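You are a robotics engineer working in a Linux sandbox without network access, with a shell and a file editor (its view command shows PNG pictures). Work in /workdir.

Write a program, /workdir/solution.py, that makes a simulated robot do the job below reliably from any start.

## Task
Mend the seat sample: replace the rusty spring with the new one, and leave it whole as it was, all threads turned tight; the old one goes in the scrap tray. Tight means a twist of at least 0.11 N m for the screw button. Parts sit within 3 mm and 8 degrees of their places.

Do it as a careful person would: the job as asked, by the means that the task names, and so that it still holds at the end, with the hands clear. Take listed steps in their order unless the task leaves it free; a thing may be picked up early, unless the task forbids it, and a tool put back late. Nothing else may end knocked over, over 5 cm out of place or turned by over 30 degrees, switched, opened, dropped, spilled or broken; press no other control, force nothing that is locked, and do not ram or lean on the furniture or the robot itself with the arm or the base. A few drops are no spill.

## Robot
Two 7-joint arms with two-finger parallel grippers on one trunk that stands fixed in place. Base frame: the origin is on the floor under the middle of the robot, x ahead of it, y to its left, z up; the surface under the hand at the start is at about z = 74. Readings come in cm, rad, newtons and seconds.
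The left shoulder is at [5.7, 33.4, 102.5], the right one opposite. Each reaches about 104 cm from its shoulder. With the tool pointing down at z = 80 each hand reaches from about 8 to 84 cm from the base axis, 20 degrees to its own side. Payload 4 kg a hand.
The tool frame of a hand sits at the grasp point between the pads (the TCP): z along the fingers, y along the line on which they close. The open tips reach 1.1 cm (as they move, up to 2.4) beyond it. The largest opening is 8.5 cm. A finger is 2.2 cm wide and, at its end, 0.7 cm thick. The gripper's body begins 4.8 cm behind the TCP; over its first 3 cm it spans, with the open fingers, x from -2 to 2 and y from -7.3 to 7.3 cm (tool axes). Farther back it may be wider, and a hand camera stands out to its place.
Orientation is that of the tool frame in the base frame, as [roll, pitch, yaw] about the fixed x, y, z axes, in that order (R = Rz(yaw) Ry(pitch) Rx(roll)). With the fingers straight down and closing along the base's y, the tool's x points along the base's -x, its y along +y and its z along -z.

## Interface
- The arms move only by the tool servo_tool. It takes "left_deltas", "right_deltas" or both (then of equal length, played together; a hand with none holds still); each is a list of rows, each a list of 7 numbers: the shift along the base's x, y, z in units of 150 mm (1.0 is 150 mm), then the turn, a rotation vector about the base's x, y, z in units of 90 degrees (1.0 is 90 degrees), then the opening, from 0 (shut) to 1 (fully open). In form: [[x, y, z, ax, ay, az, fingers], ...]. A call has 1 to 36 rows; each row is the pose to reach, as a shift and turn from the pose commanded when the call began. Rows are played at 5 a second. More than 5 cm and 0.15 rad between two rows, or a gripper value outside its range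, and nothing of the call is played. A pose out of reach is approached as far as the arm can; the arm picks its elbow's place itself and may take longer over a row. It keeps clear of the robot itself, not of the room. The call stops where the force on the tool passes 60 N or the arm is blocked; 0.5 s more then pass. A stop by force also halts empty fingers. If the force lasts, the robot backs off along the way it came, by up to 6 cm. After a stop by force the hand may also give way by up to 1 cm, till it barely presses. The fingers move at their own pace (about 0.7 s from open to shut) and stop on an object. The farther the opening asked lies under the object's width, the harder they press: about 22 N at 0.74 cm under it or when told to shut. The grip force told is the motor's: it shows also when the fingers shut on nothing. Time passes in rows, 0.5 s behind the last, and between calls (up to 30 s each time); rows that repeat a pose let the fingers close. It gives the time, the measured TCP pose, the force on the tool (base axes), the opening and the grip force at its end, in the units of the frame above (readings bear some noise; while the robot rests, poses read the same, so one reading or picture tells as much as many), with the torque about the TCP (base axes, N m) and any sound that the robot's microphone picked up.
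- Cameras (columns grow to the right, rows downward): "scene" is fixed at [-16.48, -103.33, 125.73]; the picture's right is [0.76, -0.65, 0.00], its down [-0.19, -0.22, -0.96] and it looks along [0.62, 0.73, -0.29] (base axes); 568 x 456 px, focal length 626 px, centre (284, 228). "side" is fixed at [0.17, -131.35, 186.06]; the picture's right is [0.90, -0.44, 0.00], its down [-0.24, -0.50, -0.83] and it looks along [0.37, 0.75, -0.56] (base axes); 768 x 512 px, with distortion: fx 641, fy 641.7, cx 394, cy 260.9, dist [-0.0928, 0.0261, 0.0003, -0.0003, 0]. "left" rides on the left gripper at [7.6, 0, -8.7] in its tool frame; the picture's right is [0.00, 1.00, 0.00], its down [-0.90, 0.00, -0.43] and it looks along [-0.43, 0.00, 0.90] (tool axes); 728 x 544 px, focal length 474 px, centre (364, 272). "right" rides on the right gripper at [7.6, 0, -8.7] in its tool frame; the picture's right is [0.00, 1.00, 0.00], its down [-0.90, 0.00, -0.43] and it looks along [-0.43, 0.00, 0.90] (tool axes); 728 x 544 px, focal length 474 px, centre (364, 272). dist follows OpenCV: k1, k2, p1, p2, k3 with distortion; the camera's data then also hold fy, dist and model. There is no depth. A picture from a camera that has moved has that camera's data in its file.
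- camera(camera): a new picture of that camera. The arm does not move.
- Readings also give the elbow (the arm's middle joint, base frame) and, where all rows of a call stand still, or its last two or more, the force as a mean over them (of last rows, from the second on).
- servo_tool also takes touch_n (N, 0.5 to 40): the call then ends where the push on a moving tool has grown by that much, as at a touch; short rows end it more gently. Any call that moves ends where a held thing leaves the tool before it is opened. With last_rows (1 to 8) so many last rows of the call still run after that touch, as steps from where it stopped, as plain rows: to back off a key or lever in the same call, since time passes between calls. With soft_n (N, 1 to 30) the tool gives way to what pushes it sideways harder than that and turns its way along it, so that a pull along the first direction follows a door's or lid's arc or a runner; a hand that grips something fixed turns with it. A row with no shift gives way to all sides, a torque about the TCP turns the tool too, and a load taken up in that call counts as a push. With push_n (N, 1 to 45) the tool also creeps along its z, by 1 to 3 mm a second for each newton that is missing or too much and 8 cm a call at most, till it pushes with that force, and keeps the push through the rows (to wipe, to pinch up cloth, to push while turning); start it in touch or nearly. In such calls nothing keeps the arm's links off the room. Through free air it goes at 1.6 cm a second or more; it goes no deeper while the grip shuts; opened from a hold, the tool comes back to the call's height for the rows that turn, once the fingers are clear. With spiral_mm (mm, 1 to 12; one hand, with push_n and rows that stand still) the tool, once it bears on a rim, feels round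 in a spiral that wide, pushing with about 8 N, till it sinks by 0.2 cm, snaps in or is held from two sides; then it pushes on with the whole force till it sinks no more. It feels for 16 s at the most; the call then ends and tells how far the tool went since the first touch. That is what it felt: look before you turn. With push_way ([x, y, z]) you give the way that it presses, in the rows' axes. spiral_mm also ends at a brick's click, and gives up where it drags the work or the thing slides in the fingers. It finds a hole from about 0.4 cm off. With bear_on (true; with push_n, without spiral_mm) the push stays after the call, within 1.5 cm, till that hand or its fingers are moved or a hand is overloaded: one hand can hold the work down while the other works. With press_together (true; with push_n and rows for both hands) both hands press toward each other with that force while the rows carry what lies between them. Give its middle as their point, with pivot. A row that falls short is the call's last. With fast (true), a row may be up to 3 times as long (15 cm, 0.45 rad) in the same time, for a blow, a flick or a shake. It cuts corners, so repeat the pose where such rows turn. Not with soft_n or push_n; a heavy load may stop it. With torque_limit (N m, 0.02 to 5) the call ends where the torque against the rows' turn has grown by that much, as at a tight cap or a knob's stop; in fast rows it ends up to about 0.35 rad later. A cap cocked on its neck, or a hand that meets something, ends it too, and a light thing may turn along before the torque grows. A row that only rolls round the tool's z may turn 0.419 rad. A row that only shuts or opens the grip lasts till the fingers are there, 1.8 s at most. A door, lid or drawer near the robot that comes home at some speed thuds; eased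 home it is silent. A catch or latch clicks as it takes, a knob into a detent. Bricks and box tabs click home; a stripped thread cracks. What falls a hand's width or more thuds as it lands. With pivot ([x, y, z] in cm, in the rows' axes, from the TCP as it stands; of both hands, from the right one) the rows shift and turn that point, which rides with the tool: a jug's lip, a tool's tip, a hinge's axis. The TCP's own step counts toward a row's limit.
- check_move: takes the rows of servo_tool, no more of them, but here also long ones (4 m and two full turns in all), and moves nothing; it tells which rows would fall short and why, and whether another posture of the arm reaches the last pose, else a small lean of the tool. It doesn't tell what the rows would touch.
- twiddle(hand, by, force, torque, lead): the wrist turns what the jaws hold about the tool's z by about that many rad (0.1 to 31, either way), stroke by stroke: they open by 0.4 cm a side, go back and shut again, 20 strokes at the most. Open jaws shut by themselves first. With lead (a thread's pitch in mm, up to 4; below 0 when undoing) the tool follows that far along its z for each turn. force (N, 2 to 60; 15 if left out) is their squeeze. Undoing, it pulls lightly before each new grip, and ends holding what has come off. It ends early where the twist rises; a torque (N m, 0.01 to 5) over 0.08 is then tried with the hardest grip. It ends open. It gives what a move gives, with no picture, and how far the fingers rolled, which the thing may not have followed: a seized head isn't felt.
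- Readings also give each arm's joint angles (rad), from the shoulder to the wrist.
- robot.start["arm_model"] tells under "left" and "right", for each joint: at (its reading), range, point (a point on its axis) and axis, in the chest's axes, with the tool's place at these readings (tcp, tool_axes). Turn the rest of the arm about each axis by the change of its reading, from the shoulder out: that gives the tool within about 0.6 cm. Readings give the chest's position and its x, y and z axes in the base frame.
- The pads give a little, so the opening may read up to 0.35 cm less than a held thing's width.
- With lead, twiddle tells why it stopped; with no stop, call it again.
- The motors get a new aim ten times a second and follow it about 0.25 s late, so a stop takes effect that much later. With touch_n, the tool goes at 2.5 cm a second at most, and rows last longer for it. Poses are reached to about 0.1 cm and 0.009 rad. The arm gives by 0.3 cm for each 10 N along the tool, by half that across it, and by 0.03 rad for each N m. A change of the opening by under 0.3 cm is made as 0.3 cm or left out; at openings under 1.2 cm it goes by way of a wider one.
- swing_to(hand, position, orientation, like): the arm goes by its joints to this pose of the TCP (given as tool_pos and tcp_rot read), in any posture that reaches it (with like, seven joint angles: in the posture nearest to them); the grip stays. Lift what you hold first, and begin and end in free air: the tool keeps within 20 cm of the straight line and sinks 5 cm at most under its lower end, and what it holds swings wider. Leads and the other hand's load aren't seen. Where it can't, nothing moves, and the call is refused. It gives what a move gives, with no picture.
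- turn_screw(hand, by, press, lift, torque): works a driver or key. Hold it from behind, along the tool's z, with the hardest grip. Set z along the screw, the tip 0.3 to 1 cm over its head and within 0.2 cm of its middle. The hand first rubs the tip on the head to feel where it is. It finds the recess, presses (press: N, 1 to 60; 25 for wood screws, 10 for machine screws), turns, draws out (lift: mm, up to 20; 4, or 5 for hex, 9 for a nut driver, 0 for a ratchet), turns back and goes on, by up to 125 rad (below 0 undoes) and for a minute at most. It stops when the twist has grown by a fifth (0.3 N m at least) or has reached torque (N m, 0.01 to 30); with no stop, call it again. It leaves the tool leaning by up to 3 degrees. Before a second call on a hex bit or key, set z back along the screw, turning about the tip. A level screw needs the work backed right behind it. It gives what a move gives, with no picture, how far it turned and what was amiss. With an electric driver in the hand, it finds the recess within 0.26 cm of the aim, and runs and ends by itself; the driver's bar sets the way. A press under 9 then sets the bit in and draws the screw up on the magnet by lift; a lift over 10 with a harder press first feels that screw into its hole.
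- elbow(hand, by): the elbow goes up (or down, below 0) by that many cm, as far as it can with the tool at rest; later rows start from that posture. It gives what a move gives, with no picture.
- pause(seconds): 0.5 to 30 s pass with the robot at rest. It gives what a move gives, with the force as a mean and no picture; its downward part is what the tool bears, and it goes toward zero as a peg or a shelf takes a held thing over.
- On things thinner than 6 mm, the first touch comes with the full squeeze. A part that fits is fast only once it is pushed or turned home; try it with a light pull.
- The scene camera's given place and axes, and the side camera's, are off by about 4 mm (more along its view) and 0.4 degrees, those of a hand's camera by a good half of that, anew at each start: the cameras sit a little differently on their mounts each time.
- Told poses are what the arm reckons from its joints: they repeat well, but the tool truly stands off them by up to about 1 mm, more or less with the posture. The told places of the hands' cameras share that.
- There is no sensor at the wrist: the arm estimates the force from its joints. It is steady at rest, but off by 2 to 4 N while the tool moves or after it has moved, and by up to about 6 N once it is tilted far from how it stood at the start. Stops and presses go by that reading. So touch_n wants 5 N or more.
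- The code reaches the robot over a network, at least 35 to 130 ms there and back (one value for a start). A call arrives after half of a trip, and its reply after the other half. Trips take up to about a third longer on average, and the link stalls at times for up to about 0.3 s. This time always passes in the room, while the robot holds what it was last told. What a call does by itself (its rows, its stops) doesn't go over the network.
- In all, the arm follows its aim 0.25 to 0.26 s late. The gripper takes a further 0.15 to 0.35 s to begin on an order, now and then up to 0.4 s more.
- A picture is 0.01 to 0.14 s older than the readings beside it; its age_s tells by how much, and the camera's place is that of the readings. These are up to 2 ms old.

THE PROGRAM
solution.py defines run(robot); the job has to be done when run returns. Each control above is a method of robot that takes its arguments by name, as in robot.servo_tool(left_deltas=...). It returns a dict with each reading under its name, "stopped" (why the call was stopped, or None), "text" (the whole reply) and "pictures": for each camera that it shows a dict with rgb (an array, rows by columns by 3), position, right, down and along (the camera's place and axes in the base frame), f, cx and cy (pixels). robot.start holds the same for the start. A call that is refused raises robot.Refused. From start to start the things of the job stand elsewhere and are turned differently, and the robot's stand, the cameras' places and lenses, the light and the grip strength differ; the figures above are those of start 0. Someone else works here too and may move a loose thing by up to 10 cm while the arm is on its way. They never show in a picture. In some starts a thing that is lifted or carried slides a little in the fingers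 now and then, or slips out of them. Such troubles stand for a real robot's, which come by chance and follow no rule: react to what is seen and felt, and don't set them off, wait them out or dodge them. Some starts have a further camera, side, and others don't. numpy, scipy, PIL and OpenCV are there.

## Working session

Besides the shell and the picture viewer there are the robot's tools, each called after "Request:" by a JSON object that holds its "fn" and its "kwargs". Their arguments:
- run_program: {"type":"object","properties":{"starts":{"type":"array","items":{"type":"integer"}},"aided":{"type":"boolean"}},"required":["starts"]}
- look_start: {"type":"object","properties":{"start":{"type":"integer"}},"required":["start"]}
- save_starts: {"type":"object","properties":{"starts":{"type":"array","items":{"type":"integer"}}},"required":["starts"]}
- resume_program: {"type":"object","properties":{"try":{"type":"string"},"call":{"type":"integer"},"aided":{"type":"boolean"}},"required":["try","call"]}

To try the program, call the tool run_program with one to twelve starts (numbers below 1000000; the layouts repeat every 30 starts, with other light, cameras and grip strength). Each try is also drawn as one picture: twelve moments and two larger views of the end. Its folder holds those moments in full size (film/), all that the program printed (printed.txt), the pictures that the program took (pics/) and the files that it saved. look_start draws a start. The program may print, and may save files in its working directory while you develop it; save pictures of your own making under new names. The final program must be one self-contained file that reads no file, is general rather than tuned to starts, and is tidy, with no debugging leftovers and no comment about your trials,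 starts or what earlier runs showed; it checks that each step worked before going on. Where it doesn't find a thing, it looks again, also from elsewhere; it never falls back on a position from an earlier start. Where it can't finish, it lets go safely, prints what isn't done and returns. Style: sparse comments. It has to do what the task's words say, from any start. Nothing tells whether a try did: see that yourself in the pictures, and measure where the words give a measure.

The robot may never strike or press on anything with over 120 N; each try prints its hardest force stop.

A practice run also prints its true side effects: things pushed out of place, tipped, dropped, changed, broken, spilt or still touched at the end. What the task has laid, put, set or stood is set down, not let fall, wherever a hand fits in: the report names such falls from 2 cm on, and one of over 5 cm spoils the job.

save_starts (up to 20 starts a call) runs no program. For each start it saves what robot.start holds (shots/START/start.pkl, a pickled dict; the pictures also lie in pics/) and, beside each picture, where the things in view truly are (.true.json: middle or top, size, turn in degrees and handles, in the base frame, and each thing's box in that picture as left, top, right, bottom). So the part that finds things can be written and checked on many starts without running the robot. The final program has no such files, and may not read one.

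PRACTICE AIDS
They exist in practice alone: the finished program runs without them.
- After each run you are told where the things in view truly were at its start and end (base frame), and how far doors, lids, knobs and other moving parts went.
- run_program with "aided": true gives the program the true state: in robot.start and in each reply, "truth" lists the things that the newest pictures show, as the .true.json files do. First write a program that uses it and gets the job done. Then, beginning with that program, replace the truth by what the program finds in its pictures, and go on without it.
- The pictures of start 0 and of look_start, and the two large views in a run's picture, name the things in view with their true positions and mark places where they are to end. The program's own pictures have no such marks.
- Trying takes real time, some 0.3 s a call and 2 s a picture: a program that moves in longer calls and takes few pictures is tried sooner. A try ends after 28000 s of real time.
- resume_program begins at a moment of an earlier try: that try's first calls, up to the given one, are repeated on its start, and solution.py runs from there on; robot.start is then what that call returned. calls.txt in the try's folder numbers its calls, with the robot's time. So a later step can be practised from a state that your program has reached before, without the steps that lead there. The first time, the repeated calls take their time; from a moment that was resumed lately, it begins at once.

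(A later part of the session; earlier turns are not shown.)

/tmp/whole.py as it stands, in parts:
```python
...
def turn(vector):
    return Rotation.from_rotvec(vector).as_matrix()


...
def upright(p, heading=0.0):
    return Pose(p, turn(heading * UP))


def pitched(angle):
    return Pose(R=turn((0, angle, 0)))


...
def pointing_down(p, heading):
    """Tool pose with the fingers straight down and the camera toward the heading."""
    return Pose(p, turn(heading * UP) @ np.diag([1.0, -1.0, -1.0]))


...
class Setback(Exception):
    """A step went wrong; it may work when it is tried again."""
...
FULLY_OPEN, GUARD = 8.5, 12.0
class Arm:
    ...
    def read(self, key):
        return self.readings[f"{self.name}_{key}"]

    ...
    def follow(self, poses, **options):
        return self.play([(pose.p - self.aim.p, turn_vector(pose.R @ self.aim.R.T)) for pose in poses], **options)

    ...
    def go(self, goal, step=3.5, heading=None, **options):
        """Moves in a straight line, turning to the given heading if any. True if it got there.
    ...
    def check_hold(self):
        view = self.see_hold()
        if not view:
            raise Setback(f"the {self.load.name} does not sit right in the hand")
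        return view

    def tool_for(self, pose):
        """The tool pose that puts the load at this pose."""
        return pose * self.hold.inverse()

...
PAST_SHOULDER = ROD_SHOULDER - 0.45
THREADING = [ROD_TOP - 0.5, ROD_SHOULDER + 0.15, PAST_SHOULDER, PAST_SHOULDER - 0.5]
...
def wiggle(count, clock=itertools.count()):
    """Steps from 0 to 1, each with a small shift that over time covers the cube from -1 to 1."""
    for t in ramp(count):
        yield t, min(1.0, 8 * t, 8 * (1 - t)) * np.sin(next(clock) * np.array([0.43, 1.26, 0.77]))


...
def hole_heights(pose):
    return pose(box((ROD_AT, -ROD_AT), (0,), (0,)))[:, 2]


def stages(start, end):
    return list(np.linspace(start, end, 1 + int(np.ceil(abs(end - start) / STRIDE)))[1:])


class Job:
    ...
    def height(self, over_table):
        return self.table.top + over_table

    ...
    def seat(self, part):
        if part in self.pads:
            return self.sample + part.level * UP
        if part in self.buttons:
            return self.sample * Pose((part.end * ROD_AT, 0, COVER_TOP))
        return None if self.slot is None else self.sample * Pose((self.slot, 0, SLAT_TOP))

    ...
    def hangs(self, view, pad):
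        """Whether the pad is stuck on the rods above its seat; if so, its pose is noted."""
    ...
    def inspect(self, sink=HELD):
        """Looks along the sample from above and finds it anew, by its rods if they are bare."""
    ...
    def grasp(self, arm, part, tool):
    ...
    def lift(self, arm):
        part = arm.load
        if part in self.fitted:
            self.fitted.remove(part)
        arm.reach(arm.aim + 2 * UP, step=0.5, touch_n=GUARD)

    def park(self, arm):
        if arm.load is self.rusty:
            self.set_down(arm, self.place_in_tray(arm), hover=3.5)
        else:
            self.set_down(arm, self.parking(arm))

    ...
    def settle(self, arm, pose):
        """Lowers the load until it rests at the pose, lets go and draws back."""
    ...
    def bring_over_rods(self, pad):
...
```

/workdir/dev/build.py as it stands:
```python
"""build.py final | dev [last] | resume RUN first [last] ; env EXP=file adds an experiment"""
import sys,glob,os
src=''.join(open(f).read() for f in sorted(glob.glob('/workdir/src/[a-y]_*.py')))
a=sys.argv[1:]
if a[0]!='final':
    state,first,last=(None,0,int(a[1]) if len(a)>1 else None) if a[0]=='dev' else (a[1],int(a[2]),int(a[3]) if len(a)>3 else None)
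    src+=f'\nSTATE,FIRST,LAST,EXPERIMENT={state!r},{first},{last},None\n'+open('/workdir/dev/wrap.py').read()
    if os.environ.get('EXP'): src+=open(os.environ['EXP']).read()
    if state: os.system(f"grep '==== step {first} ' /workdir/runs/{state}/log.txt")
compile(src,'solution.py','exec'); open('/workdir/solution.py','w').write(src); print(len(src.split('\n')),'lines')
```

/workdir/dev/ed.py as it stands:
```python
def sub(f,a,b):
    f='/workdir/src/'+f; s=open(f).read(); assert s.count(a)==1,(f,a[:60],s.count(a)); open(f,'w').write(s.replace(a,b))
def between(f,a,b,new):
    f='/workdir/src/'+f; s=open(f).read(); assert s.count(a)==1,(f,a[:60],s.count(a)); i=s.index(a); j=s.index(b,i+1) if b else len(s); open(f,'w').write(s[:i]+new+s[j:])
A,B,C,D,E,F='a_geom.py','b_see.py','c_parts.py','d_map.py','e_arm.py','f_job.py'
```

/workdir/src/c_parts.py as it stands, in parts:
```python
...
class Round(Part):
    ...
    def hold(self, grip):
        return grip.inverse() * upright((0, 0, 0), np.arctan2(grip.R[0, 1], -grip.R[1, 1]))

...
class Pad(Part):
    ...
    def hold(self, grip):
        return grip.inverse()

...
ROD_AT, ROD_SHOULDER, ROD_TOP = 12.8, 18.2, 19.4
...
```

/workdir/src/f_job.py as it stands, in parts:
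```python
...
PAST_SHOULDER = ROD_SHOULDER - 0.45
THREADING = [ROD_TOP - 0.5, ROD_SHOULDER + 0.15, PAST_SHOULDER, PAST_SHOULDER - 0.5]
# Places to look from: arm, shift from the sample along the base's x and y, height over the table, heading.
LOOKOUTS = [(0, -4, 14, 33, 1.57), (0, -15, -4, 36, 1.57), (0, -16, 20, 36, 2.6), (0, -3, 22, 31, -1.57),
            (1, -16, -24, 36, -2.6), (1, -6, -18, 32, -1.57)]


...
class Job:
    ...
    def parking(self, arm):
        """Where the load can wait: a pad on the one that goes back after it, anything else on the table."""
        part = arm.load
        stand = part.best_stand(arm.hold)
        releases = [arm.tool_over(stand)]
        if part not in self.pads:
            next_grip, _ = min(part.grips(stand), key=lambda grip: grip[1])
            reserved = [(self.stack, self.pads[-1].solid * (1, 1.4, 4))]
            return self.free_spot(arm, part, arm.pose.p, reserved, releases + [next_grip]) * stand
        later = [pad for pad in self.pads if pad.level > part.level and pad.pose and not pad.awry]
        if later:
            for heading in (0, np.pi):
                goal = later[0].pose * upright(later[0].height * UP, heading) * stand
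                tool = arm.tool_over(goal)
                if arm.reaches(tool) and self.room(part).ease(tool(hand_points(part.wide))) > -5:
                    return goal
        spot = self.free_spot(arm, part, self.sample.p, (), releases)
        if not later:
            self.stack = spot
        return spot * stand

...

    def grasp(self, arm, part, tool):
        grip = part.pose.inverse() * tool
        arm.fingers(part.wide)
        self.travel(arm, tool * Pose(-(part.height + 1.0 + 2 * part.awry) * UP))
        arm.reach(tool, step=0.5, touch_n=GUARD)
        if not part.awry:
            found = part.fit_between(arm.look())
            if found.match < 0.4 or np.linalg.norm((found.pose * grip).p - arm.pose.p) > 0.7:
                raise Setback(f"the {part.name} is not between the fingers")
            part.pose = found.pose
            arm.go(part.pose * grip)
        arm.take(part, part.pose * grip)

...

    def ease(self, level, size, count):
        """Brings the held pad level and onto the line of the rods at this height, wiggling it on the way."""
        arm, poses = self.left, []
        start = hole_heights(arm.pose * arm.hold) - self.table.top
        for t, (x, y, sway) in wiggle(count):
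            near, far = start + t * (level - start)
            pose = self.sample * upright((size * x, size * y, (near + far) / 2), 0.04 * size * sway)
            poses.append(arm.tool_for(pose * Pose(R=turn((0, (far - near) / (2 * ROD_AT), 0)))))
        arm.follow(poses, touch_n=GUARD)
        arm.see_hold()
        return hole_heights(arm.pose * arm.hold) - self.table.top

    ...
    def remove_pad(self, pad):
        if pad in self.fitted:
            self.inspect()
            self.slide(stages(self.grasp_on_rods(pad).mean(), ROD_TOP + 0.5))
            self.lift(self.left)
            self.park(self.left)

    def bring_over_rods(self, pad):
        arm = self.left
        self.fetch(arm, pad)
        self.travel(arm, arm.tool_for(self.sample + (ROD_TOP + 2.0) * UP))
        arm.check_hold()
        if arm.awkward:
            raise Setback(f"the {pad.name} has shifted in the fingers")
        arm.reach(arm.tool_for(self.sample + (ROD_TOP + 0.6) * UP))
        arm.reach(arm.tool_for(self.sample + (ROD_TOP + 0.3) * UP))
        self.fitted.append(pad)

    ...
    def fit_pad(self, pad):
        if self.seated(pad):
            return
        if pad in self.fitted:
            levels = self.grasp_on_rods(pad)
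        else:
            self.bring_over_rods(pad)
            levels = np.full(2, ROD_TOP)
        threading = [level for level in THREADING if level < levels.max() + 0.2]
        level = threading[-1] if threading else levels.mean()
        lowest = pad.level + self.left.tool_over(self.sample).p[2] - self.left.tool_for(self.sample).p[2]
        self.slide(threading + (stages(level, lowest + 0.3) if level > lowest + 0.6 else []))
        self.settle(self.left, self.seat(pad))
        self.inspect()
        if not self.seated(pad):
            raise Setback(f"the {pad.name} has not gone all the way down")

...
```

```bash
cd /workdir && python3 - <<'E'
exec(open('dev/ed.py').read())
s=open(F).read()
a=s.index('    def ease(self, level, size, count):'); b=s.index('    def bring_over_rods(self, pad):')
s=s[:a]+'''    def on_rods(self, ends, shift=(0, 0), sway=0.0):
        """The pose of a pad on the line of the rods, with its holes at these heights over the table."""
        near, far = ends
        return self.sample * upright((*shift, (near + far) / 2), sway) * pitched((far - near) / (2 * ROD_AT))

    def held_ends(self):
        return hole_heights(self.left.pose * self.left.hold) - self.table.top

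    def ease(self, level, size, count):
        """Brings the held pad level and onto the line of the rods at this height, wiggling it on the way."""
        arm, start = self.left, self.held_ends()
        arm.follow([arm.tool_for(self.on_rods(start + t * (level - start), (size * x, size * y), 0.04 * size * sway))
                    for t, (x, y, sway) in wiggle(count)], touch_n=GUARD)
        arm.check_hold()
        return self.held_ends()

    def slide(self, levels, way):
        """Takes the held pad up or down the rods from level to level. A pad with a lagging end would wedge,
        so it goes back to lie level with that end and comes again with a wider wiggle."""
        arm, pad = self.left, self.left.load
        for level in levels:
            narrows = way < 0 and level == PAST_SHOULDER
            for size, count in SHOULDER_WIGGLES if narrows else WIGGLES:
                lag = np.max(way * (level - self.ease(level, size, count)))
                if lag < (0.27 if narrows else 0.45):
                    break
                self.ease(max(level - way * lag + 0.1 * narrows, pad.level + 0.1), 0.05, 8)
                slip = way * (arm.hold(pad.middle)[2] - (pad.grip - pad.middle)[2])
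                if slip > (0.5 if way > 0 else 1.1) or arm.hold.tilt > 0.25:
                    raise Setback(f"the {pad.name} sticks on the rods and slips in the fingers")
            else:
                raise Setback(f"the {pad.name} sticks on the rods")

    def draw_off(self):
        self.slide(stages(self.held_ends().min(), ROD_TOP + 0.5), 1)
        self.lift(self.left)

    def back_out(self, pad):
        """Frees the hand of a pad that has stuck: on its seat if both rods are through it,
        else off the rods, and failing that where it hangs."""
        arm = self.left
        if self.held_ends().max() < ROD_SHOULDER - 0.3:
            return self.settle(arm, self.seat(pad))
        try:
            self.draw_off()
        finally:
            if arm.load in self.fitted:
                self.settle(arm, arm.pose * arm.hold)

    def grasp_on_rods(self, pad):
        pad.pose = self.on_rods(hole_heights(pad.pose) - self.table.top)
        self.grasp(self.left, pad, pad.pose * pointing_down(pad.grip, 0.0), trim=False)

    def remove_pad(self, pad):
        if pad in self.fitted:
            self.inspect()
            self.grasp_on_rods(pad)
            self.draw_off()
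            self.park(self.left)

'''+s[b:]
open(F,'w').write(s)
sub(F,'''        if pad in self.fitted:
            levels = self.grasp_on_rods(pad)
        else:
            self.bring_over_rods(pad)
            levels = np.full(2, ROD_TOP)
        threading = [level for level in THREADING if level < levels.max() + 0.2]
        level = threading[-1] if threading else levels.mean()
''','''        if pad in self.fitted:
            self.grasp_on_rods(pad)
        else:
            self.bring_over_rods(pad)
        threading = [level for level in THREADING if level < self.held_ends().max() + 0.2]
        level = threading[-1] if threading else self.held_ends().max()
''')
sub(F,"if level > lowest + 0.6 else []))","if level > lowest + 0.6 else []), -1)")
sub(F,'''        part = arm.load
        if part in self.fitted:
            pose = arm.pose * arm.hold
            if part not in self.pads:
                self.settle(arm, pose)
            elif hole_heights(pose).max() < self.height(ROD_SHOULDER - 0.3):
                self.settle(arm, self.seat(part))
            else:
                self.draw_off(part)
''','''        if arm.load in self.fitted:
            if arm.load in self.pads:
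                self.back_out(arm.load)
            else:
                self.settle(arm, arm.pose * arm.hold)
''')
sub(F,'''    def grasp(self, arm, part, tool):
''','''    def grasp(self, arm, part, tool, trim=True):
''')
sub(F,'''            part.pose = found.pose
            arm.go(part.pose * grip)
''','''            if trim:
                part.pose = found.pose
                arm.go(part.pose * grip)
''')
sub(F,'''PAST_SHOULDER - 0.5]
''','''PAST_SHOULDER - 0.5]
# Sizes and numbers of rows of the wiggles to try in turn.
WIGGLES = [(0.05, 12), (0.08, 18), (0.12, 30), (0.2, 36)]
SHOULDER_WIGGLES = [(0.1, 36), (0.12, 36), (0.14, 36), (0.1, 36)]
''')
E
python3 dev/build.py dev && timeout 570 python3 dev/mock.py 1 0 0 2>&1 | tail -5; grep -E 'Trace|Error|PRINT' /tmp/mock/log.txt | head; sed -n 40,70p dev/mock.py | cut -c1-220
```

```text
1901 lines
mock done 1208 1109
        return dict(s.reply(),pictures={camera:p})
rb=Rb(); JOB=[None]; init=G['Job'].__init__
def ini(self,robot): init(self,robot); JOB[0]=self
G['Job'].__init__=ini
fit=G['fit']; at_start=lambda v:any(np.allclose(v.tool.p,rb.start[h+'_tool_pos'],atol=.05) for h in('left','right'))
def ff(views,start,*a,**k):
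    r=fit(views,start,*a,**k)
    if all(map(at_start,views)): return r
    m=.95 if rng.random()>chaos else .2; return G['Fit'](start,m,m,1.0)
G['fit']=ff
carve=G['Table'].carve; G['Table'].carve=lambda s,v: carve(s,v) if at_start(v) else None
def fr(self): self.slot=2.7; self.place_sample(self.sample)
G['Job'].find_rusty=fr
G['run'](rb); print('mock done',rb.n,round(rb.r['time']))Traceback (most recent call last):
  File "<stdin>", line 2, in <module>
FileNotFoundError: [Errno 2] No such file or directory: 'f_job.py'
```

```bash
cd /workdir && cat src/f_job.py && cat dev/ed.py
```

```text
CRUISE, PEEK, STRIDE, DRAG, TRIES = 25.5, 10.0, 0.9, 8.0, 8
RESTS = {"left": (35, -1, 8), "right": (32, -14, 8)}
PAST_SHOULDER = ROD_SHOULDER - 0.45
THREADING = [ROD_TOP - 0.5, ROD_SHOULDER + 0.15, PAST_SHOULDER, PAST_SHOULDER - 0.5]
# Places to look from: arm, shift from the sample along the base's x and y, height over the table, heading.
LOOKOUTS = [(0, -4, 14, 33, 1.57), (0, -15, -4, 36, 1.57), (0, -16, 20, 36, 2.6), (0, -3, 22, 31, -1.57),
            (1, -16, -24, 36, -2.6), (1, -6, -18, 32, -1.57)]


def wiggle(count, clock=itertools.count()):
    """Steps from 0 to 1, each with a small shift that over time covers the cube from -1 to 1."""
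    for t in ramp(count):
        yield t, min(1.0, 8 * t, 8 * (1 - t)) * np.sin(next(clock) * np.array([0.43, 1.26, 0.77]))


def circling(pose, drop, radius, count):
    """Poses that sink while they circle, to find a way past an edge."""
    return [pose + (*min(1.0, 6 * (1 - t)) * radius * np.array([np.cos(k), np.sin(k)]), -drop * t)
            for k, t in enumerate(ramp(count))]


def hole_heights(pose):
    return pose(box((ROD_AT, -ROD_AT), (0,), (0,)))[:, 2]


def stages(start, end):
    return list(np.linspace(start, end, 1 + int(np.ceil(abs(end - start) / STRIDE)))[1:])


class Job:
    def __init__(self, robot):
        readings = dict(robot.start)
        self.arms = self.left, self.right = Arm(robot, "left", readings), Arm(robot, "right", readings)
        self.troubles = (Setback, robot.Refused, ValueError, cv2.error)
        self.table = Table()
        self.pads = [Pad("felt pad", "grey", 12.2, 1.2), Pad("firm foam pad", "blue", 13.4, 1.8),
                     Pad("soft foam pad", "pink", 15.2, 1.6), Pad("cover pad", "yellow", 16.8, 1.8, 0.56)]
        self.buttons = [Button("right button", -1), Button("left button", 1)]
        self.rusty, self.spring = RustySpring("rusty spring", "rust"), Spring("new spring", "grey")
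        self.tray = Tray()
        self.parts = self.pads + self.buttons + [self.rusty, self.spring, self.tray]
        self.fitted = self.pads + self.buttons + [self.rusty]
        self.sample, self.slot, self.stack = None, None, None

    def steps(self):
        steps = [("look the job over", self.survey, ())]
        steps += [(f"take off the {part.name}", self.remove_button, (part,)) for part in self.buttons]
        steps += [(f"take off the {part.name}", self.remove_pad, (part,)) for part in self.pads[::-1]]
        steps += [("scrap the rusty spring", self.scrap_rusty, ()), ("fit the new spring", self.fit_spring, ())]
        steps += [(f"put back the {part.name}", self.fit_pad, (part,)) for part in self.pads]
        steps += [(f"screw on the {part.name}", self.fit_button, (part,)) for part in self.buttons[::-1]]
        return steps

    def work(self):
        steps = self.steps()
        while steps and self.persist(*steps[0]):
            steps.pop(0)
        self.withdraw()
        if steps:
            print("Not done:", "; ".join(title for title, _, _ in steps))

    def persist(self, title, step, arguments):
        for attempt in range(TRIES):
            try:
                self.gather()
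                if attempt and self.stack:
                    self.inspect()
                step(*arguments)
                return True
            except self.troubles as trouble:
                print(f"Trying to {title}: {trouble}")
        return False

    def withdraw(self):
        for arm in self.arms:
            for step in (self.free_hand, self.give_up_load, self.rest):
                try:
                    step(arm)
                except self.troubles as trouble:
                    print(f"Withdrawing: {trouble}")

    # Getting about

    def height(self, over_table):
        return self.table.top + over_table

    def travel(self, arm, goal):
        for other in self.arms:
            if other is not arm:
                self.rest(other)
        arm.travel(goal, self.height(CRUISE + 4 * bool(arm.load and arm.awkward)))

    def rest(self, arm):
        place = arm.shoulder + RESTS[arm.name]
        if np.linalg.norm(arm.pose.p - place) > 3:
            heading = np.clip(arm.heading, -2.6, 2.6)
            arm.travel(pointing_down(place, heading), self.height(CRUISE))

    # Looking

    def calibrate(self, arm):
        arm.fingers(FULLY_OPEN)
        arm.unwind()
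        arm.mind_elbow(inward=0.3)
        for shift in (-3 * UP, (-5, 0, 6), (0, 4 * arm.side, 0)):
            correction = find_mount(arm.look())
            if correction:
                arm.mount = correction * arm.mount
                return arm.look()
            arm.reach(arm.pose + shift)
        raise Setback(f"the {arm.name} camera does not show the fingers clearly")

    def look_from(self, arm, place, heading):
        self.travel(arm, pointing_down(arm.drawn_in(place), heading))
        if not arm.load:
            arm.fingers(FULLY_OPEN)
        view = arm.look()
        self.table.carve(view)
        return view

    def look_at(self, point, heading):
        """Looks at the point with the camera toward the heading, or from the near side if that is too far."""
        place = np.r_[point[:2] + 6 * np.array([np.cos(heading), np.sin(heading)]), self.height(33)]
        arm = self.left if self.left.slack(place) > -2 else self.nearest_arm(place)
        if arm.slack(place) < -6 and np.cos(heading - arm.bearing(place)) > 0.7:
            return self.look_at(point, heading + np.pi)
        return self.look_from(arm, place, heading)

    def lookouts(self):
        centre = self.sample.p if self.sample else np.array([60.0, 10.0])
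        for k, x, y, z, heading in LOOKOUTS:
            yield self.look_from(self.arms[k], np.r_[centre[:2] + (x, y), self.height(z)], heading)

    def taken(self, views, part, pose):
        """Whether these views show a look-alike that is accounted for at this pose."""
        others = []
        if part is self.spring:
            others = [self.sample((x, 0, SLAT_TOP)) + part.middle for x in SLOTS if x != self.slot]
        elif part in self.buttons:
            others = [button.pose(button.middle) for button in self.buttons if button.pose and button is not part]
        return any(all(sight_gap(view, pose(part.middle), other) < 2 for view in views) for other in others)

    def recognise(self, views, part, levels=(0.0,), sink=HELD):
        """Finds the part where it was thought to be or else anywhere at these levels over the table."""
        def starts():
            if part.pose:
                yield part.pose
            for level in levels:
                yield from likely_places(views, part, [self.height(level)])

        best = None
        for start in starts():
            heading = part.pose.heading if part.pose else np.pi / 2
            if isinstance(part, Round):
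                start = upright(start.p, heading)
            elif np.cos(start.heading - heading) < 0:
                start = start * upright((0, 0, 0), np.pi)
            found = part.fit_resting(views, start, sink)
            if found.sure > (best.sure if best else part.least_match) and found.seen > 0.4 \
                    and not self.taken(views, part, found.pose):
                best = found
                if best.sure > 0.8:
                    break
        if best:
            part.pose = best.pose
        return best is not None

    def search(self, part, levels=(0.0,), sink=HELD):
        if not any(self.recognise([view], part, levels, sink) for view in self.lookouts()):
            raise Setback(f"the {part.name} is nowhere to be seen")

    def top_pad(self):
        return ([None] + [pad for pad in self.pads if pad in self.fitted])[-1]

    def seat(self, part):
        if part in self.pads:
            return self.sample + part.level * UP
        if part in self.buttons:
            return self.sample * Pose((part.end * ROD_AT, 0, COVER_TOP))
        return None if self.slot is None else self.sample * Pose((self.slot, 0, SLAT_TOP))

    def place_sample(self, pose):
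        self.sample = upright(np.r_[pose.p[:2], self.table.top], pose.heading)
        for part in self.fitted:
            part.pose = self.seat(part)

    def search_top(self, pad, sink):
        try:
            self.search(pad, (pad.level,), sink)
        except Setback:
            if not any(button in self.fitted for button in self.buttons):
                pad.lose(pad.pose)
            raise

    def hangs(self, view, pad):
        """Whether the pad is stuck on the rods above its seat; if so, its pose is noted."""
        if any(button in self.fitted for button in self.buttons):
            return False
        best = Fit(None)
        for level in np.arange(pad.level, ROD_TOP + 1, 1.5):
            found = pad.fit_resting([view], self.sample + level * UP, sink=0.7, pitch=0.06)
            best = max(best, found, key=lambda f: f.sure)
            if best.sure > 0.8:
                break
        if best.sure > 0.6 and hole_heights(best.pose).max() > self.height(pad.level + 0.6):
            pad.pose = best.pose
            return True
        return False

    def inspect(self, sink=HELD):
        """Looks along the sample from above and finds it anew, by its rods if they are bare."""
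        pad = self.top_pad()
        for _ in range(3):
            before = self.sample
            self.travel(self.left, before * pointing_down((6.5, 0, 31.5), 0.0))
            view = self.left.look()
            if pad:
                if not (self.hangs(view, pad) or self.recognise([view], pad, (pad.level,), sink)):
                    self.search_top(pad, sink)
                outline = pad.pose
            else:
                blocks = fit([view], before, block_model, (1, 1, 0.05, HELD, HELD, 0.05, HELD), (30, 15, 8, 4, 3))
                if blocks.match < 0.4:
                    raise Setback("the edge blocks are not where they were")
                outline = blocks.pose
            self.place_sample(outline)
            if np.linalg.norm(self.sample.p - before.p) < 1.5:
                break
        if not any(button in self.fitted for button in self.buttons):
            self.sight_rods()
        if pad:
            pad.pose = outline
        return view

    def sight_rods(self):
        """Places the sample by a close look at each of its bare rods."""
        arm, feet = self.left, []
        arm.fingers(max(arm.opening, self.pads[0].wide))
        for end in (1, -1):
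            tool = self.sample * pointing_down((end * (ROD_AT - 4.2), 0, ROD_TOP + 1.4), 0.0)
            arm.reach(Pose(arm.drawn_in(tool.p), tool.R))
            feet.append(find_rod(arm.look(), self.sample((end * ROD_AT, 0, 0)), self.pads[-1] in self.fitted))
        self.place_sample(upright(feet[0], np.arctan2(*(feet[0] - feet[1])[1::-1])) * Pose((-ROD_AT, 0, 0)))

    def survey(self):
        views = [self.calibrate(arm) for arm in self.arms]
        cover = self.pads[-1]
        if not self.recognise(views, cover, (cover.level,), sink=0.5):
            self.search(cover, (cover.level,), sink=0.5)
        self.table.top = cover.pose.p[2] - cover.level
        self.place_sample(cover.pose)
        views.append(self.inspect(sink=0.5))
        self.table.top = cover.pose.p[2] - cover.level
        self.place_sample(cover.pose)
        for view in views:
            self.table.carve(view)
        for part in (self.spring, self.tray):
            if not any(self.recognise([view], part) for view in views):
                self.search(part)
        for points in (self.sample(BOARD), self.spring.pose(self.spring.solid), self.tray.pose(self.tray.solid)):
            self.table.forget(points)
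        self.feel_table()
        self.stack = self.free_spot(self.left, cover, self.sample.p)

    def feel_table(self):
        """Touches a bare spot with the shut fingers, till two touches agree on the table's height."""
        arm, felt = self.left, np.inf
        spot = self.free_spot(arm, self.buttons[1], self.sample.p)
        arm.fingers(0.0)
        self.travel(arm, spot * pointing_down((0, 0, finger_reach(0) + 2.0), 0.0))
        for _ in range(6):
            arm.go(spot * pointing_down((0, 0, finger_reach(0) - 1.5), 0.0), step=0.15, touch_n=6)
            before, felt = felt, arm.pose.p[2] - finger_reach(0)
            arm.reach(arm.pose + 0.8 * UP)
            if abs(felt - before) < 0.12:
                break
        arm.reach(arm.pose + 5 * UP)
        arm.fingers(FULLY_OPEN)
        if abs(felt - before) > 0.12 or abs(felt - self.table.top) > 1.2:
            raise Setback("the table was not felt where it was seen")
        for part in self.parts:
            part.pose = part.pose and part.pose + (felt - self.table.top) * UP
        self.table.top = felt
        self.place_sample(self.sample)

    # Planning

    def room(self, without, reserved=()):
        fixed = [BOARD, SLAT] + BLOCKS + [ROD + (x, 0, 0) for x in (ROD_AT, -ROD_AT)]
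        fixed += [self.spring.solid + (x, 0, SLAT_TOP) for x in SLOTS if x != self.slot]
        solids = [(self.sample, solid) for solid in fixed] + [(self.tray.pose, wall) for wall in self.tray.walls]
        solids += [(part.pose, part.solid) for part in self.parts if part.pose and part not in (without, self.tray)]
        return self.table.room([(pose.heading, pose(solid)) for pose, solid in solids + list(reserved)])

    def free_spot(self, arm, part, near, reserved=(), releases=()):
        """A place on the table, close to near, with room for the part, for the hand that takes it again
        and for this arm's hand at the releases."""
        room = self.room(part, reserved)
        places = CELLS[::2, ::2][room.to_clutter[::2, ::2] > 2]
        places = np.c_[places, np.full(len(places), self.table.top)]
        if part in self.pads:
            headings = self.sample.heading - np.radians(np.arange(-15, 106, 15))
            rim = box(np.linspace(-14.8, 14.8, 15), (-2.75, 2.75), (0,))
        else:
            headings, rim = np.radians(np.arange(-150, 181, 30)), lathe([(0, part.solid[:, 0].max())], 12)
        hands = [(self.arm_for(part), pointing_down(part.grip, 0.0))] + [(arm, tool) for tool in releases]
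        best, best_score = None, -np.inf
        for heading in headings:
            laid = upright((0, 0, 0), heading)
            gap = room.on_table(places[:, None] + laid(rim)).min(1)
            hand = np.min([room.around(places[:, None] + (laid * tool)(hand_points(part.wide))).min(1)
                           * user.reaches(laid * tool + places) * (user.slack(places + 1.7 * PEEK * UP) > 0)
                           for user, tool in hands], axis=0)
            score = (2 * np.sqrt(np.clip(gap, 0, 5)) + 1.5 * np.minimum(hand, 2.5) - 0.2 * abs(heading - arm.heading)
                     - 0.04 * np.linalg.norm((places - near)[:, :2], axis=1))
            score[(gap < 0.7) | (hand < 0.7)] = -np.inf
            if len(score) and score.max() > best_score:
                best, best_score = laid + places[np.argmax(score)], score.max()
< truncated lines 322-485 >
...  for view, radius in zip(views, itertools.count(20, 8)):
            guess = self.sighting([view], part, part.astray, radius)
            if guess:
                point = guess(part.middle)
                x, y, _ = self.sample.inverse()(point)
                pair = [self.look_at(point, self.sample.heading + angle)
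                        for angle in (np.pi * (x < -5), np.copysign(np.pi / 2, y))]
                pose = self.sighting(pair, part, guess, 12)
                if pose:
                    self.take_stock(pair, part, part.likeliest(pair[0], pose))
                    return True
        return False

    def take_stock(self, views, part, pose):
        """Notes how a part lies that has been found, and where the pads are that it may have knocked."""
        fall = part.astray(part.middle)[2] - pose(part.middle)[2]
        part.pose, part.astray = pose + max(0.0, self.table.top - part.foot(pose)) * UP, None
        for pad in self.pads:
            if pad.pose and pad is not part and pad not in self.fitted and not pad.awry:
                self.recognise(views, pad, (pad.pose.p[2] - self.table.top,))
        if self.seat(part) and part.sits_at(self.seat(part)):
            self.fitted.append(part)
            self.place_sample(self.sample)
        else:
            part.awry = True
            if part is self.rusty and self.recognise(views, self.tray) and self.tray.holds(part):
                part.awry = fall > 3 and self.best_grip(self.left, part, part.pose) is not None

    def put_right(self, part):
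        for arm in sorted(self.arms, key=lambda arm: arm is not self.arm_for(part)):
            tool = self.best_grip(arm, part, part.pose)
            if tool:
                part.failed_grips.append((arm, tool))
                self.grasp(arm, part, tool)
                self.lift(arm)
                part.failed_grips.clear()
                return self.park(arm)
        part.failed_grips.clear()
        if part not in self.pads:
            raise Setback(f"the {part.name} lies where no hand can take it")
        self.draw_out(part)

    def draw_out(self, pad):
        """Drags a pad lengthwise with the fingertips, so that an end comes free of what it lies beside."""
        arm, room, points, options = self.left, self.room(pad), hand_points(0.0), []
        for tool, way, cost in pad.presses(pad.pose):
            if arm.reaches(tool) and arm.reaches(tool + DRAG * way):
                ahead = room.around(tool.p + np.outer(np.arange(2, DRAG + 3), way) - finger_reach(0) * UP).min()
                ease = min(room.ease(tool(points) + shift * way) for shift in (0, DRAG))
                options.append((ease + min(ahead, 2.5) - cost, tool, way))
        score, tool, way = max(options, key=lambda option: option[0], default=(-np.inf, None, None))
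        if score == -np.inf:
            raise Setback(f"the {pad.name} lies where no hand can take it")
        pad.lose(pad.pose + DRAG * way)
        arm.fingers(0.0)
        self.travel(arm, tool + 3 * UP)
        arm.go(tool + -1.5 * UP, step=0.2, touch_n=5)
        arm.play([(DRAG * t * way, np.zeros(3)) for t in ramp(20)], push_n=9, push_way=[0, 0, -1])
        arm.reach(arm.pose + 3 * UP)

    # Buttons

    def beside_rod(self, button):
        return self.sample * pointing_down((button.end * ROD_AT, 4.0, CRUISE), -np.pi / 2)

    def sight_rod(self, view, button):
        """Where the button's rod stands, as this camera sees it."""
        cover = self.pads[-1]
        found = cover.fit_resting([view], cover.pose)
        if found.sure < 0.5:
            raise Setback("the sample is not where it was")
        return upright(np.r_[found.pose.p[:2], self.table.top], found.pose.heading)((button.end * ROD_AT, 0, 0))

    def on_thread(self, button, rod, heading):
        foot = rod + (COVER_TOP + PITCH * np.clip(THREAD_TURNS - button.turns, 0, THREAD_TURNS)) * UP
        button.pose = upright(foot, heading)
        return pointing_down(foot + button.grip, heading)

    def regrip(self, arm, button, rod, way):
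        """Lets go of the button, rolls back for a full stroke the given way and takes it again."""
        arm.let_go(button.wide)
        arm.twist(arm.bearing(rod) - way * WRIST_RANGE - arm.heading)
        tool = self.on_thread(button, rod, arm.heading)
        arm.go(tool)
        arm.take(button, tool)

    def unscrew(self, arm, button):
        self.travel(arm, self.beside_rod(button))
        rod = self.sight_rod(arm.look(), button)
        tool = self.on_thread(button, rod, arm.bearing(rod) - WRIST_RANGE)
        arm.fingers(button.wide)
        self.travel(arm, tool + 2.5 * UP)
        arm.reach(tool, step=0.5, touch_n=GUARD)
        for _ in range(12):
            self.regrip(arm, button, rod, 1)
            turns = np.clip(button.turns, 0, WRIST_RANGE / np.pi)
            arm.twist(2 * WRIST_RANGE, PITCH * turns)
            button.turns -= turns
            if not arm.tug():
                button.turns = 0.0
                return self.lift(arm)
        arm.let_go(button.wide)
        raise Setback(f"the {button.name} does not come off")

    def remove_button(self, button):
        if button in self.fitted:
            arm = self.arm_for(button)
            self.unscrew(arm, button)
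            self.park(arm)

    def start_thread(self, arm, button):
        """Sets the button on its rod and turns it till the thread holds. Returns the rod."""
        for attempt in range(4):
            self.travel(arm, self.beside_rod(button))
            view = arm.check_hold()
            if arm.hold.tilt > 0.04 or abs(arm.hold.p[0]) > 0.2:
                raise Setback(f"the {button.name} has shifted in the fingers")
            rod = find_rod(view, self.sight_rod(view, button), covered=True)
            seat = upright(rod + (COVER_TOP + PITCH * THREAD_TURNS) * UP, arm.heading)
            arm.reach(arm.tool_for(seat + 1.2 * UP))
            arm.reach(arm.tool_for(seat + 0.4 * UP))
            arm.follow([arm.tool_for(pose) for pose in circling(seat + 0.3 * UP, 0.45, 0.05 * (attempt + 1), 12)])
            if attempt:
                arm.twist(arm.bearing(rod) + WRIST_RANGE - arm.heading)
            angle = arm.bearing(rod) - WRIST_RANGE - arm.heading
            arm.twist(angle, PITCH * angle / (2 * np.pi))
            arm.shift(0.12 * UP)
            if arm.tug():
                button.turns = -angle / (2 * np.pi)
                return rod
        raise Setback(f"the {button.name} does not take the thread")

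    def fit_button(self, button):
        arm = self.arm_for(button)
        if button in self.fitted:
            self.unscrew(arm, button)
        else:
            self.fetch(arm, button)
        rod = self.start_thread(arm, button)
        self.fitted.append(button)
        for _ in range(12):
            self.regrip(arm, button, rod, -1)
            before, sink = arm.heading, PITCH * np.clip(THREAD_TURNS - button.turns, 0, WRIST_RANGE / np.pi)
            ran_on = arm.twist(-2 * WRIST_RANGE, -sink, torque_limit=0.4)
            button.turns += (before - arm.heading) / (2 * np.pi)
            if button.turns > THREAD_TURNS + (0.8 if ran_on else -0.5):
                break
        button.turns = THREAD_TURNS
        arm.let_go(button.wide)
        arm.twist(arm.bearing(rod) + arm.side * 1.5 - arm.heading)
        arm.go(self.on_thread(button, rod, arm.heading))
        tight = any(arm.call("twiddle", hand=arm.name, by=6.0, force=25, torque=0.45, lead=1.0)["stopped"]
                    for _ in range(3))
        arm.opening = arm.width
        arm.fingers(button.wide + 0.5)
        arm.rise(self.height(CRUISE))
        self.place_sample(self.sample)
        if not tight:
            raise Setback(f"the {button.name} does not come tight")

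    # Pads

    def ease(self, level, size, count):
        """Brings the held pad level and onto the line of the rods at this height, wiggling it on the way."""
        arm, poses = self.left, []
        start = hole_heights(arm.pose * arm.hold) - self.table.top
        for t, (x, y, sway) in wiggle(count):
            near, far = start + t * (level - start)
            pose = self.sample * upright((size * x, size * y, (near + far) / 2), 0.04 * size * sway)
            poses.append(arm.tool_for(pose * Pose(R=turn((0, (far - near) / (2 * ROD_AT), 0)))))
        arm.follow(poses, touch_n=GUARD)
        arm.see_hold()
        return hole_heights(arm.pose * arm.hold) - self.table.top

    def slide(self, levels):
        """Takes the held pad along the rods from level to level, and works it free where an end lags."""
        arm, pad = self.left, self.left.load
        for level in levels:
            way = np.sign(self.height(level) - hole_heights(arm.pose * arm.hold).mean())
            narrows = way < 0 and level == PAST_SHOULDER
            for size, count in [(0.1, 36), (0.12, 36), (0.14, 36), (0.1, 36)] if narrows else \
                    [(0.0, 3), (0.07, 18), (0.12, 30), (0.2, 36)]:
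                if (way * (level - self.ease(level, size, count)) < 0.27).all():
                    break
                slip = way * (arm.hold(pad.middle)[2] - (pad.grip - pad.middle)[2])
                if slip > (0.5 if way > 0 else 1.1) or arm.hold.tilt > 0.25:
                    raise Setback(f"the {pad.name} sticks on the rods and slips in the fingers")
            else:
                raise Setback(f"the {pad.name} sticks on the rods")

    def draw_off(self, pad):
        """Lifts the pad off the rods' tips, levelling it first."""
        for level in (ROD_SHOULDER + 0.4, ROD_TOP + 0.5):
            if hole_heights(self.left.pose * self.left.hold).min() < self.height(level):
                self.ease(level, 0.05, 8)
        self.lift(self.left)

    def grasp_on_rods(self, pad):
        self.grasp(self.left, pad, pad.pose * pointing_down(pad.grip, 0.0))
        return hole_heights(pad.pose) - self.table.top

    def remove_pad(self, pad):
        if pad in self.fitted:
            self.inspect()
            self.slide(stages(self.grasp_on_rods(pad).mean(), ROD_TOP + 0.5))
            self.lift(self.left)
            self.park(self.left)

    def bring_over_rods(self, pad):
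        arm = self.left
        self.fetch(arm, pad)
        self.travel(arm, arm.tool_for(self.sample + (ROD_TOP + 2.0) * UP))
        arm.check_hold()
        if arm.awkward:
            raise Setback(f"the {pad.name} has shifted in the fingers")
        arm.reach(arm.tool_for(self.sample + (ROD_TOP + 0.6) * UP))
        arm.reach(arm.tool_for(self.sample + (ROD_TOP + 0.3) * UP))
        self.fitted.append(pad)

    def seated(self, pad):
        return pad in self.fitted and hole_heights(pad.pose).max() < self.height(pad.level + 0.3)

    def fit_pad(self, pad):
        if self.seated(pad):
            return
        if pad in self.fitted:
            levels = self.grasp_on_rods(pad)
        else:
            self.bring_over_rods(pad)
            levels = np.full(2, ROD_TOP)
        threading = [level for level in THREADING if level < levels.max() + 0.2]
        level = threading[-1] if threading else levels.mean()
        lowest = pad.level + self.left.tool_over(self.sample).p[2] - self.left.tool_for(self.sample).p[2]
        self.slide(threading + (stages(level, lowest + 0.3) if level > lowest + 0.6 else []))
        self.settle(self.left, self.seat(pad))
        self.inspect()
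        if not self.seated(pad):
            raise Setback(f"the {pad.name} has not gone all the way down")

    # Springs

    def find_rusty(self):
        view = self.inspect()
        tops = [self.sample(box((x - 1, x, x + 1), (-1, 0, 1), (SLAT_TOP + self.rusty.height,))) for x in SLOTS]
        rust = sample(view.mask("rust"), view.project(np.array(tops))).mean(1)
        if rust.max() < 0.4:
            raise Setback("none of the springs looks rusty")
        self.slot = SLOTS[np.argmax(rust)]
        self.place_sample(self.sample)

    def place_in_tray(self, arm):
        """Looks at the tray, as it may have been moved, and chooses how to set the rusty spring in it."""
        stand, room = self.rusty.best_stand(arm.hold), self.room(self.rusty)
        for _ in range(3):
            before = self.tray.pose
            tools = [arm.tool_over(upright(before.p + self.tray.floor * UP, heading) * stand)
                     for heading in np.radians(np.arange(0, 360, 10))]
            tool = max(tools, key=lambda tool: (arm.reaches(tool), np.min(room.around((tool + 3 * UP)(hand_points(
                self.rusty.wide))), initial=2.5) - 0.2 * abs(arm.roll_to(tool))))
            peek = tool * Pose((-4, 0, -PEEK - 5))
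            self.travel(arm, Pose(arm.drawn_in(peek.p), peek.R))
            if not self.recognise([arm.look()], self.tray):
                self.search(self.tray)
            if np.linalg.norm(self.tray.pose.p - before.p) < 2:
                break
        return tool * arm.hold + (self.tray.pose.p - before.p)

    def scrap_rusty(self):
        if self.rusty in self.fitted:
            self.find_rusty()
            self.grasp(self.left, self.rusty, self.rusty.pose * pointing_down(self.rusty.grip, 0.0))
            self.lift(self.left)
            self.park(self.left)

    def put_on_peg(self, spring):
        arm, seat = self.left, self.seat(spring)
        self.fetch(arm, spring)
        for radius in (0.05, 0.15, 0.25, 0.35):
            self.travel(arm, arm.tool_for(seat + (spring.height + 1) * UP))
            arm.check_hold()
            if arm.hold.tilt > 0.1 or abs(arm.hold.p[0]) > 0.6:
                raise Setback("the new spring has shifted in the fingers")
            arm.reach(arm.tool_for(seat + (PEG_TOP - SLAT_TOP + 0.5) * UP), step=0.5, touch_n=GUARD)
            arm.follow([arm.tool_for(pose) for pose in circling(seat + 1.1 * UP, 0.5, radius, 14)], touch_n=GUARD)
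            arm.go(arm.tool_for(seat + -0.1 * UP), step=0.15, touch_n=6)
            if (arm.pose * arm.hold).p[2] < seat.p[2] + 0.4:
                self.fitted.append(spring)
                return self.settle(arm, seat)
        raise Setback("the new spring does not go onto its peg")

    def fit_spring(self):
        spring = self.spring
        if spring not in self.fitted:
            self.put_on_peg(spring)
        view, seat = self.inspect(), self.seat(spring)
        found = spring.fit_resting([view], seat)
        if found.match < 0.5 or np.linalg.norm(found.pose.p - seat.p) > 0.3:
            spring.lose(seat)
            raise Setback("the new spring is not on its peg")


def run(robot):
    Job(robot).work()
def sub(f,a,b):
    f='/workdir/src/'+f; s=open(f).read(); assert s.count(a)==1,(f,a[:60],s.count(a)); open(f,'w').write(s.replace(a,b))
def between(f,a,b,new):
    f='/workdir/src/'+f; s=open(f).read(); assert s.count(a)==1,(f,a[:60],s.count(a)); i=s.index(a); j=s.index(b,i+1) if b else len(s); open(f,'w').write(s[:i]+new+s[j:])
A,B,C,D,E,F='a_geom.py','b_see.py','c_parts.py','d_map.py','e_arm.py','f_job.py'
```

```bash
cd /workdir && sed -n 318,490p src/f_job.py
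```

```text
            score[(gap < 0.7) | (hand < 0.7)] = -np.inf
            if len(score) and score.max() > best_score:
                best, best_score = laid + places[np.argmax(score)], score.max()
        if best is None:
            raise Setback(f"there is no room to put the {part.name} down")
        return best

    def parking(self, arm):
        """Where the load can wait: a pad on the one that goes back after it, anything else on the table."""
        part = arm.load
        stand = part.best_stand(arm.hold)
        releases = [arm.tool_over(stand)]
        if part not in self.pads:
            next_grip, _ = min(part.grips(stand), key=lambda grip: grip[1])
            reserved = [(self.stack, self.pads[-1].solid * (1, 1.4, 4))]
            return self.free_spot(arm, part, arm.pose.p, reserved, releases + [next_grip]) * stand
        later = [pad for pad in self.pads if pad.level > part.level and pad.pose and not pad.awry]
        if later:
            for heading in (0, np.pi):
                goal = later[0].pose * upright(later[0].height * UP, heading) * stand
                tool = arm.tool_over(goal)
                if arm.reaches(tool) and self.room(part).ease(tool(hand_points(part.wide))) > -5:
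                    return goal
        spot = self.free_spot(arm, part, self.sample.p, (), releases)
        if not later:
            self.stack = spot
        return spot * stand

    def best_grip(self, arm, part, pose):
        """The tool pose to take the part with that leaves the hand the most room, if there is one.
        Only a part that lies awry is taken at a slant or off its middle."""
        room, best, best_score = self.room(part), None, -np.inf
        for tool, cost in part.grips(pose):
            points = np.r_[hand_points(part.wide), hand_points(part.across(pose, tool))]
            rise = shortfall(tool(points), part.foot(pose))
            tool = tool + rise * UP
            if (part.awry or cost < 0.1) and rise < 0.6 and arm.reaches(tool) and not part.has_balked(arm, tool):
                score = room.ease(tool(points)) - cost - 3 * rise - 0.2 * abs(arm.roll_to(tool))
                if score > best_score:
                    best, best_score = tool, score
        return best

    def nearest_arm(self, place):
        return max(self.arms, key=lambda arm: arm.slack(place))

    def arm_for(self, part):
        return self.nearest_arm(self.seat(part).p) if part in self.buttons else self.left

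    # Handling

    def locate(self, arm, part):
        """Looks at the part from close above, as it may have been moved. Returns the tool pose to take it with."""
        for _ in range(4):
            before, tool = part.pose, self.best_grip(arm, part, part.pose)
            if tool is None:
                break
            self.travel(arm, tool + upright((0, 0, 0), before.heading)(part.peek))
            if not self.recognise([arm.look()], part, {0.0, before.p[2] - self.table.top}):
                break
            if np.linalg.norm(part.pose.p - before.p) < 1.5:
                return part.pose * before.inverse() * tool
        part.lose(part.pose)
        raise Setback(f"the {part.name} is not where it was")

    def grasp(self, arm, part, tool):
        grip = part.pose.inverse() * tool
        arm.fingers(part.wide)
        self.travel(arm, tool * Pose(-(part.height + 1.0 + 2 * part.awry) * UP))
        arm.reach(tool, step=0.5, touch_n=GUARD)
        if not part.awry:
            found = part.fit_between(arm.look())
            if found.match < 0.4 or np.linalg.norm((found.pose * grip).p - arm.pose.p) > 0.7:
                raise Setback(f"the {part.name} is not between the fingers")
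            part.pose = found.pose
            arm.go(part.pose * grip)
        arm.take(part, part.pose * grip)

    def fetch(self, arm, part):
        self.grasp(arm, part, self.locate(arm, part))
        self.lift(arm)

    def lift(self, arm):
        part = arm.load
        if part in self.fitted:
            self.fitted.remove(part)
        arm.reach(arm.aim + 2 * UP, step=0.5, touch_n=GUARD)

    def park(self, arm):
        if arm.load is self.rusty:
            self.set_down(arm, self.place_in_tray(arm), hover=3.5)
        else:
            self.set_down(arm, self.parking(arm))

    def set_down(self, arm, goal, hover=2.0):
        """Sets the load down and sees that it is there. What was held awkwardly is looked for anew."""
        part, awkward = arm.load, arm.awkward
        self.travel(arm, arm.tool_over(goal) + hover * UP)
        if not awkward:
            arm.see_hold()
        self.settle(arm, goal)
        arm.rise(arm.pose.p[2] + PEEK)
        if awkward:
            return part.lose(goal)
        if part in self.pads:
            arm.reach(goal * pointing_down(part.grip + part.peek, 0.0))
        if not self.recognise([arm.look()], part, ()) or np.linalg.norm(part.pose.p - goal.p) > 1.5:
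            part.lose(goal)
            raise Setback(f"the {part.name} is not where it was put")

    def settle(self, arm, pose):
        """Lowers the load until it rests at the pose, lets go and draws back."""
        part, tool = arm.load, arm.tool_over(pose)
        if arm.pose.p[2] > tool.p[2] + 0.6:
            arm.insist(tool + 0.4 * UP, step=0.5, touch_n=GUARD)
        arm.go(tool + -0.1 * UP, step=0.15, touch_n=6)
        arm.let_go(part.wide)
        part.pose, part.awry = pose, False
        arm.reach(arm.aim + (part.height + 1.0) * UP)

    # Recovering

    def free_hand(self, arm):
        part = arm.load
        if part in self.fitted:
            pose = arm.pose * arm.hold
            if part not in self.pads:
                self.settle(arm, pose)
            elif hole_heights(pose).max() < self.height(ROD_SHOULDER - 0.3):
                self.settle(arm, self.seat(part))
            else:
                self.draw_off(part)
        if arm.load:
            self.park(arm)

    def give_up_load(self, arm):
        if arm.load:
            self.set_down(arm, self.free_spot(arm, arm.load, arm.pose.p) * arm.load.best_stand(arm.hold))

    def gather(self):
        """Finds whatever has got away and puts it where it can be taken again."""
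        for arm in self.arms:
            self.free_hand(arm)
        for part in self.parts:
            if part.awry:
                part.lose(part.pose)
        for _ in range(TRIES):
            missing = [part for part in self.parts if part.astray and not self.hunt(part)]
            awry = [part for part in self.parts if part.awry]
            if not awry:
                break
            self.put_right(awry[-1])
        for part in missing + awry:
            raise Setback(f"the {part.name} has got away")

    def sighting(self, views, part, near, radius):
        """The part's likeliest pose around this one. One view gives a guess; two must leave little doubt."""
        sure, seen = (0.4, 0.4) if len(views) == 1 else (part.least_fallen, 0.4 if part in self.pads else 0.85)
        for found in fallen_fits(views, part, self.table.top, near, radius):
            if found.sure > sure and found.seen > seen and not self.taken(views, part, found.pose):
                return found.pose

    def hunt(self, part):
        """Looks for the part where it got away and then all round, and from two open sides where it seems to lie."""
        if part in self.fitted:
            self.fitted.remove(part)
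        views = itertools.chain([self.look_at(part.astray.p, self.sample.heading)], self.lookouts())
        for view, radius in zip(views, itertools.count(20, 8)):
            guess = self.sighting([view], part, part.astray, radius)
            if guess:
                point = guess(part.middle)
                x, y, _ = self.sample.inverse()(point)
                pair = [self.look_at(point, self.sample.heading + angle)
                        for angle in (np.pi * (x < -5), np.copysign(np.pi / 2, y))]
```

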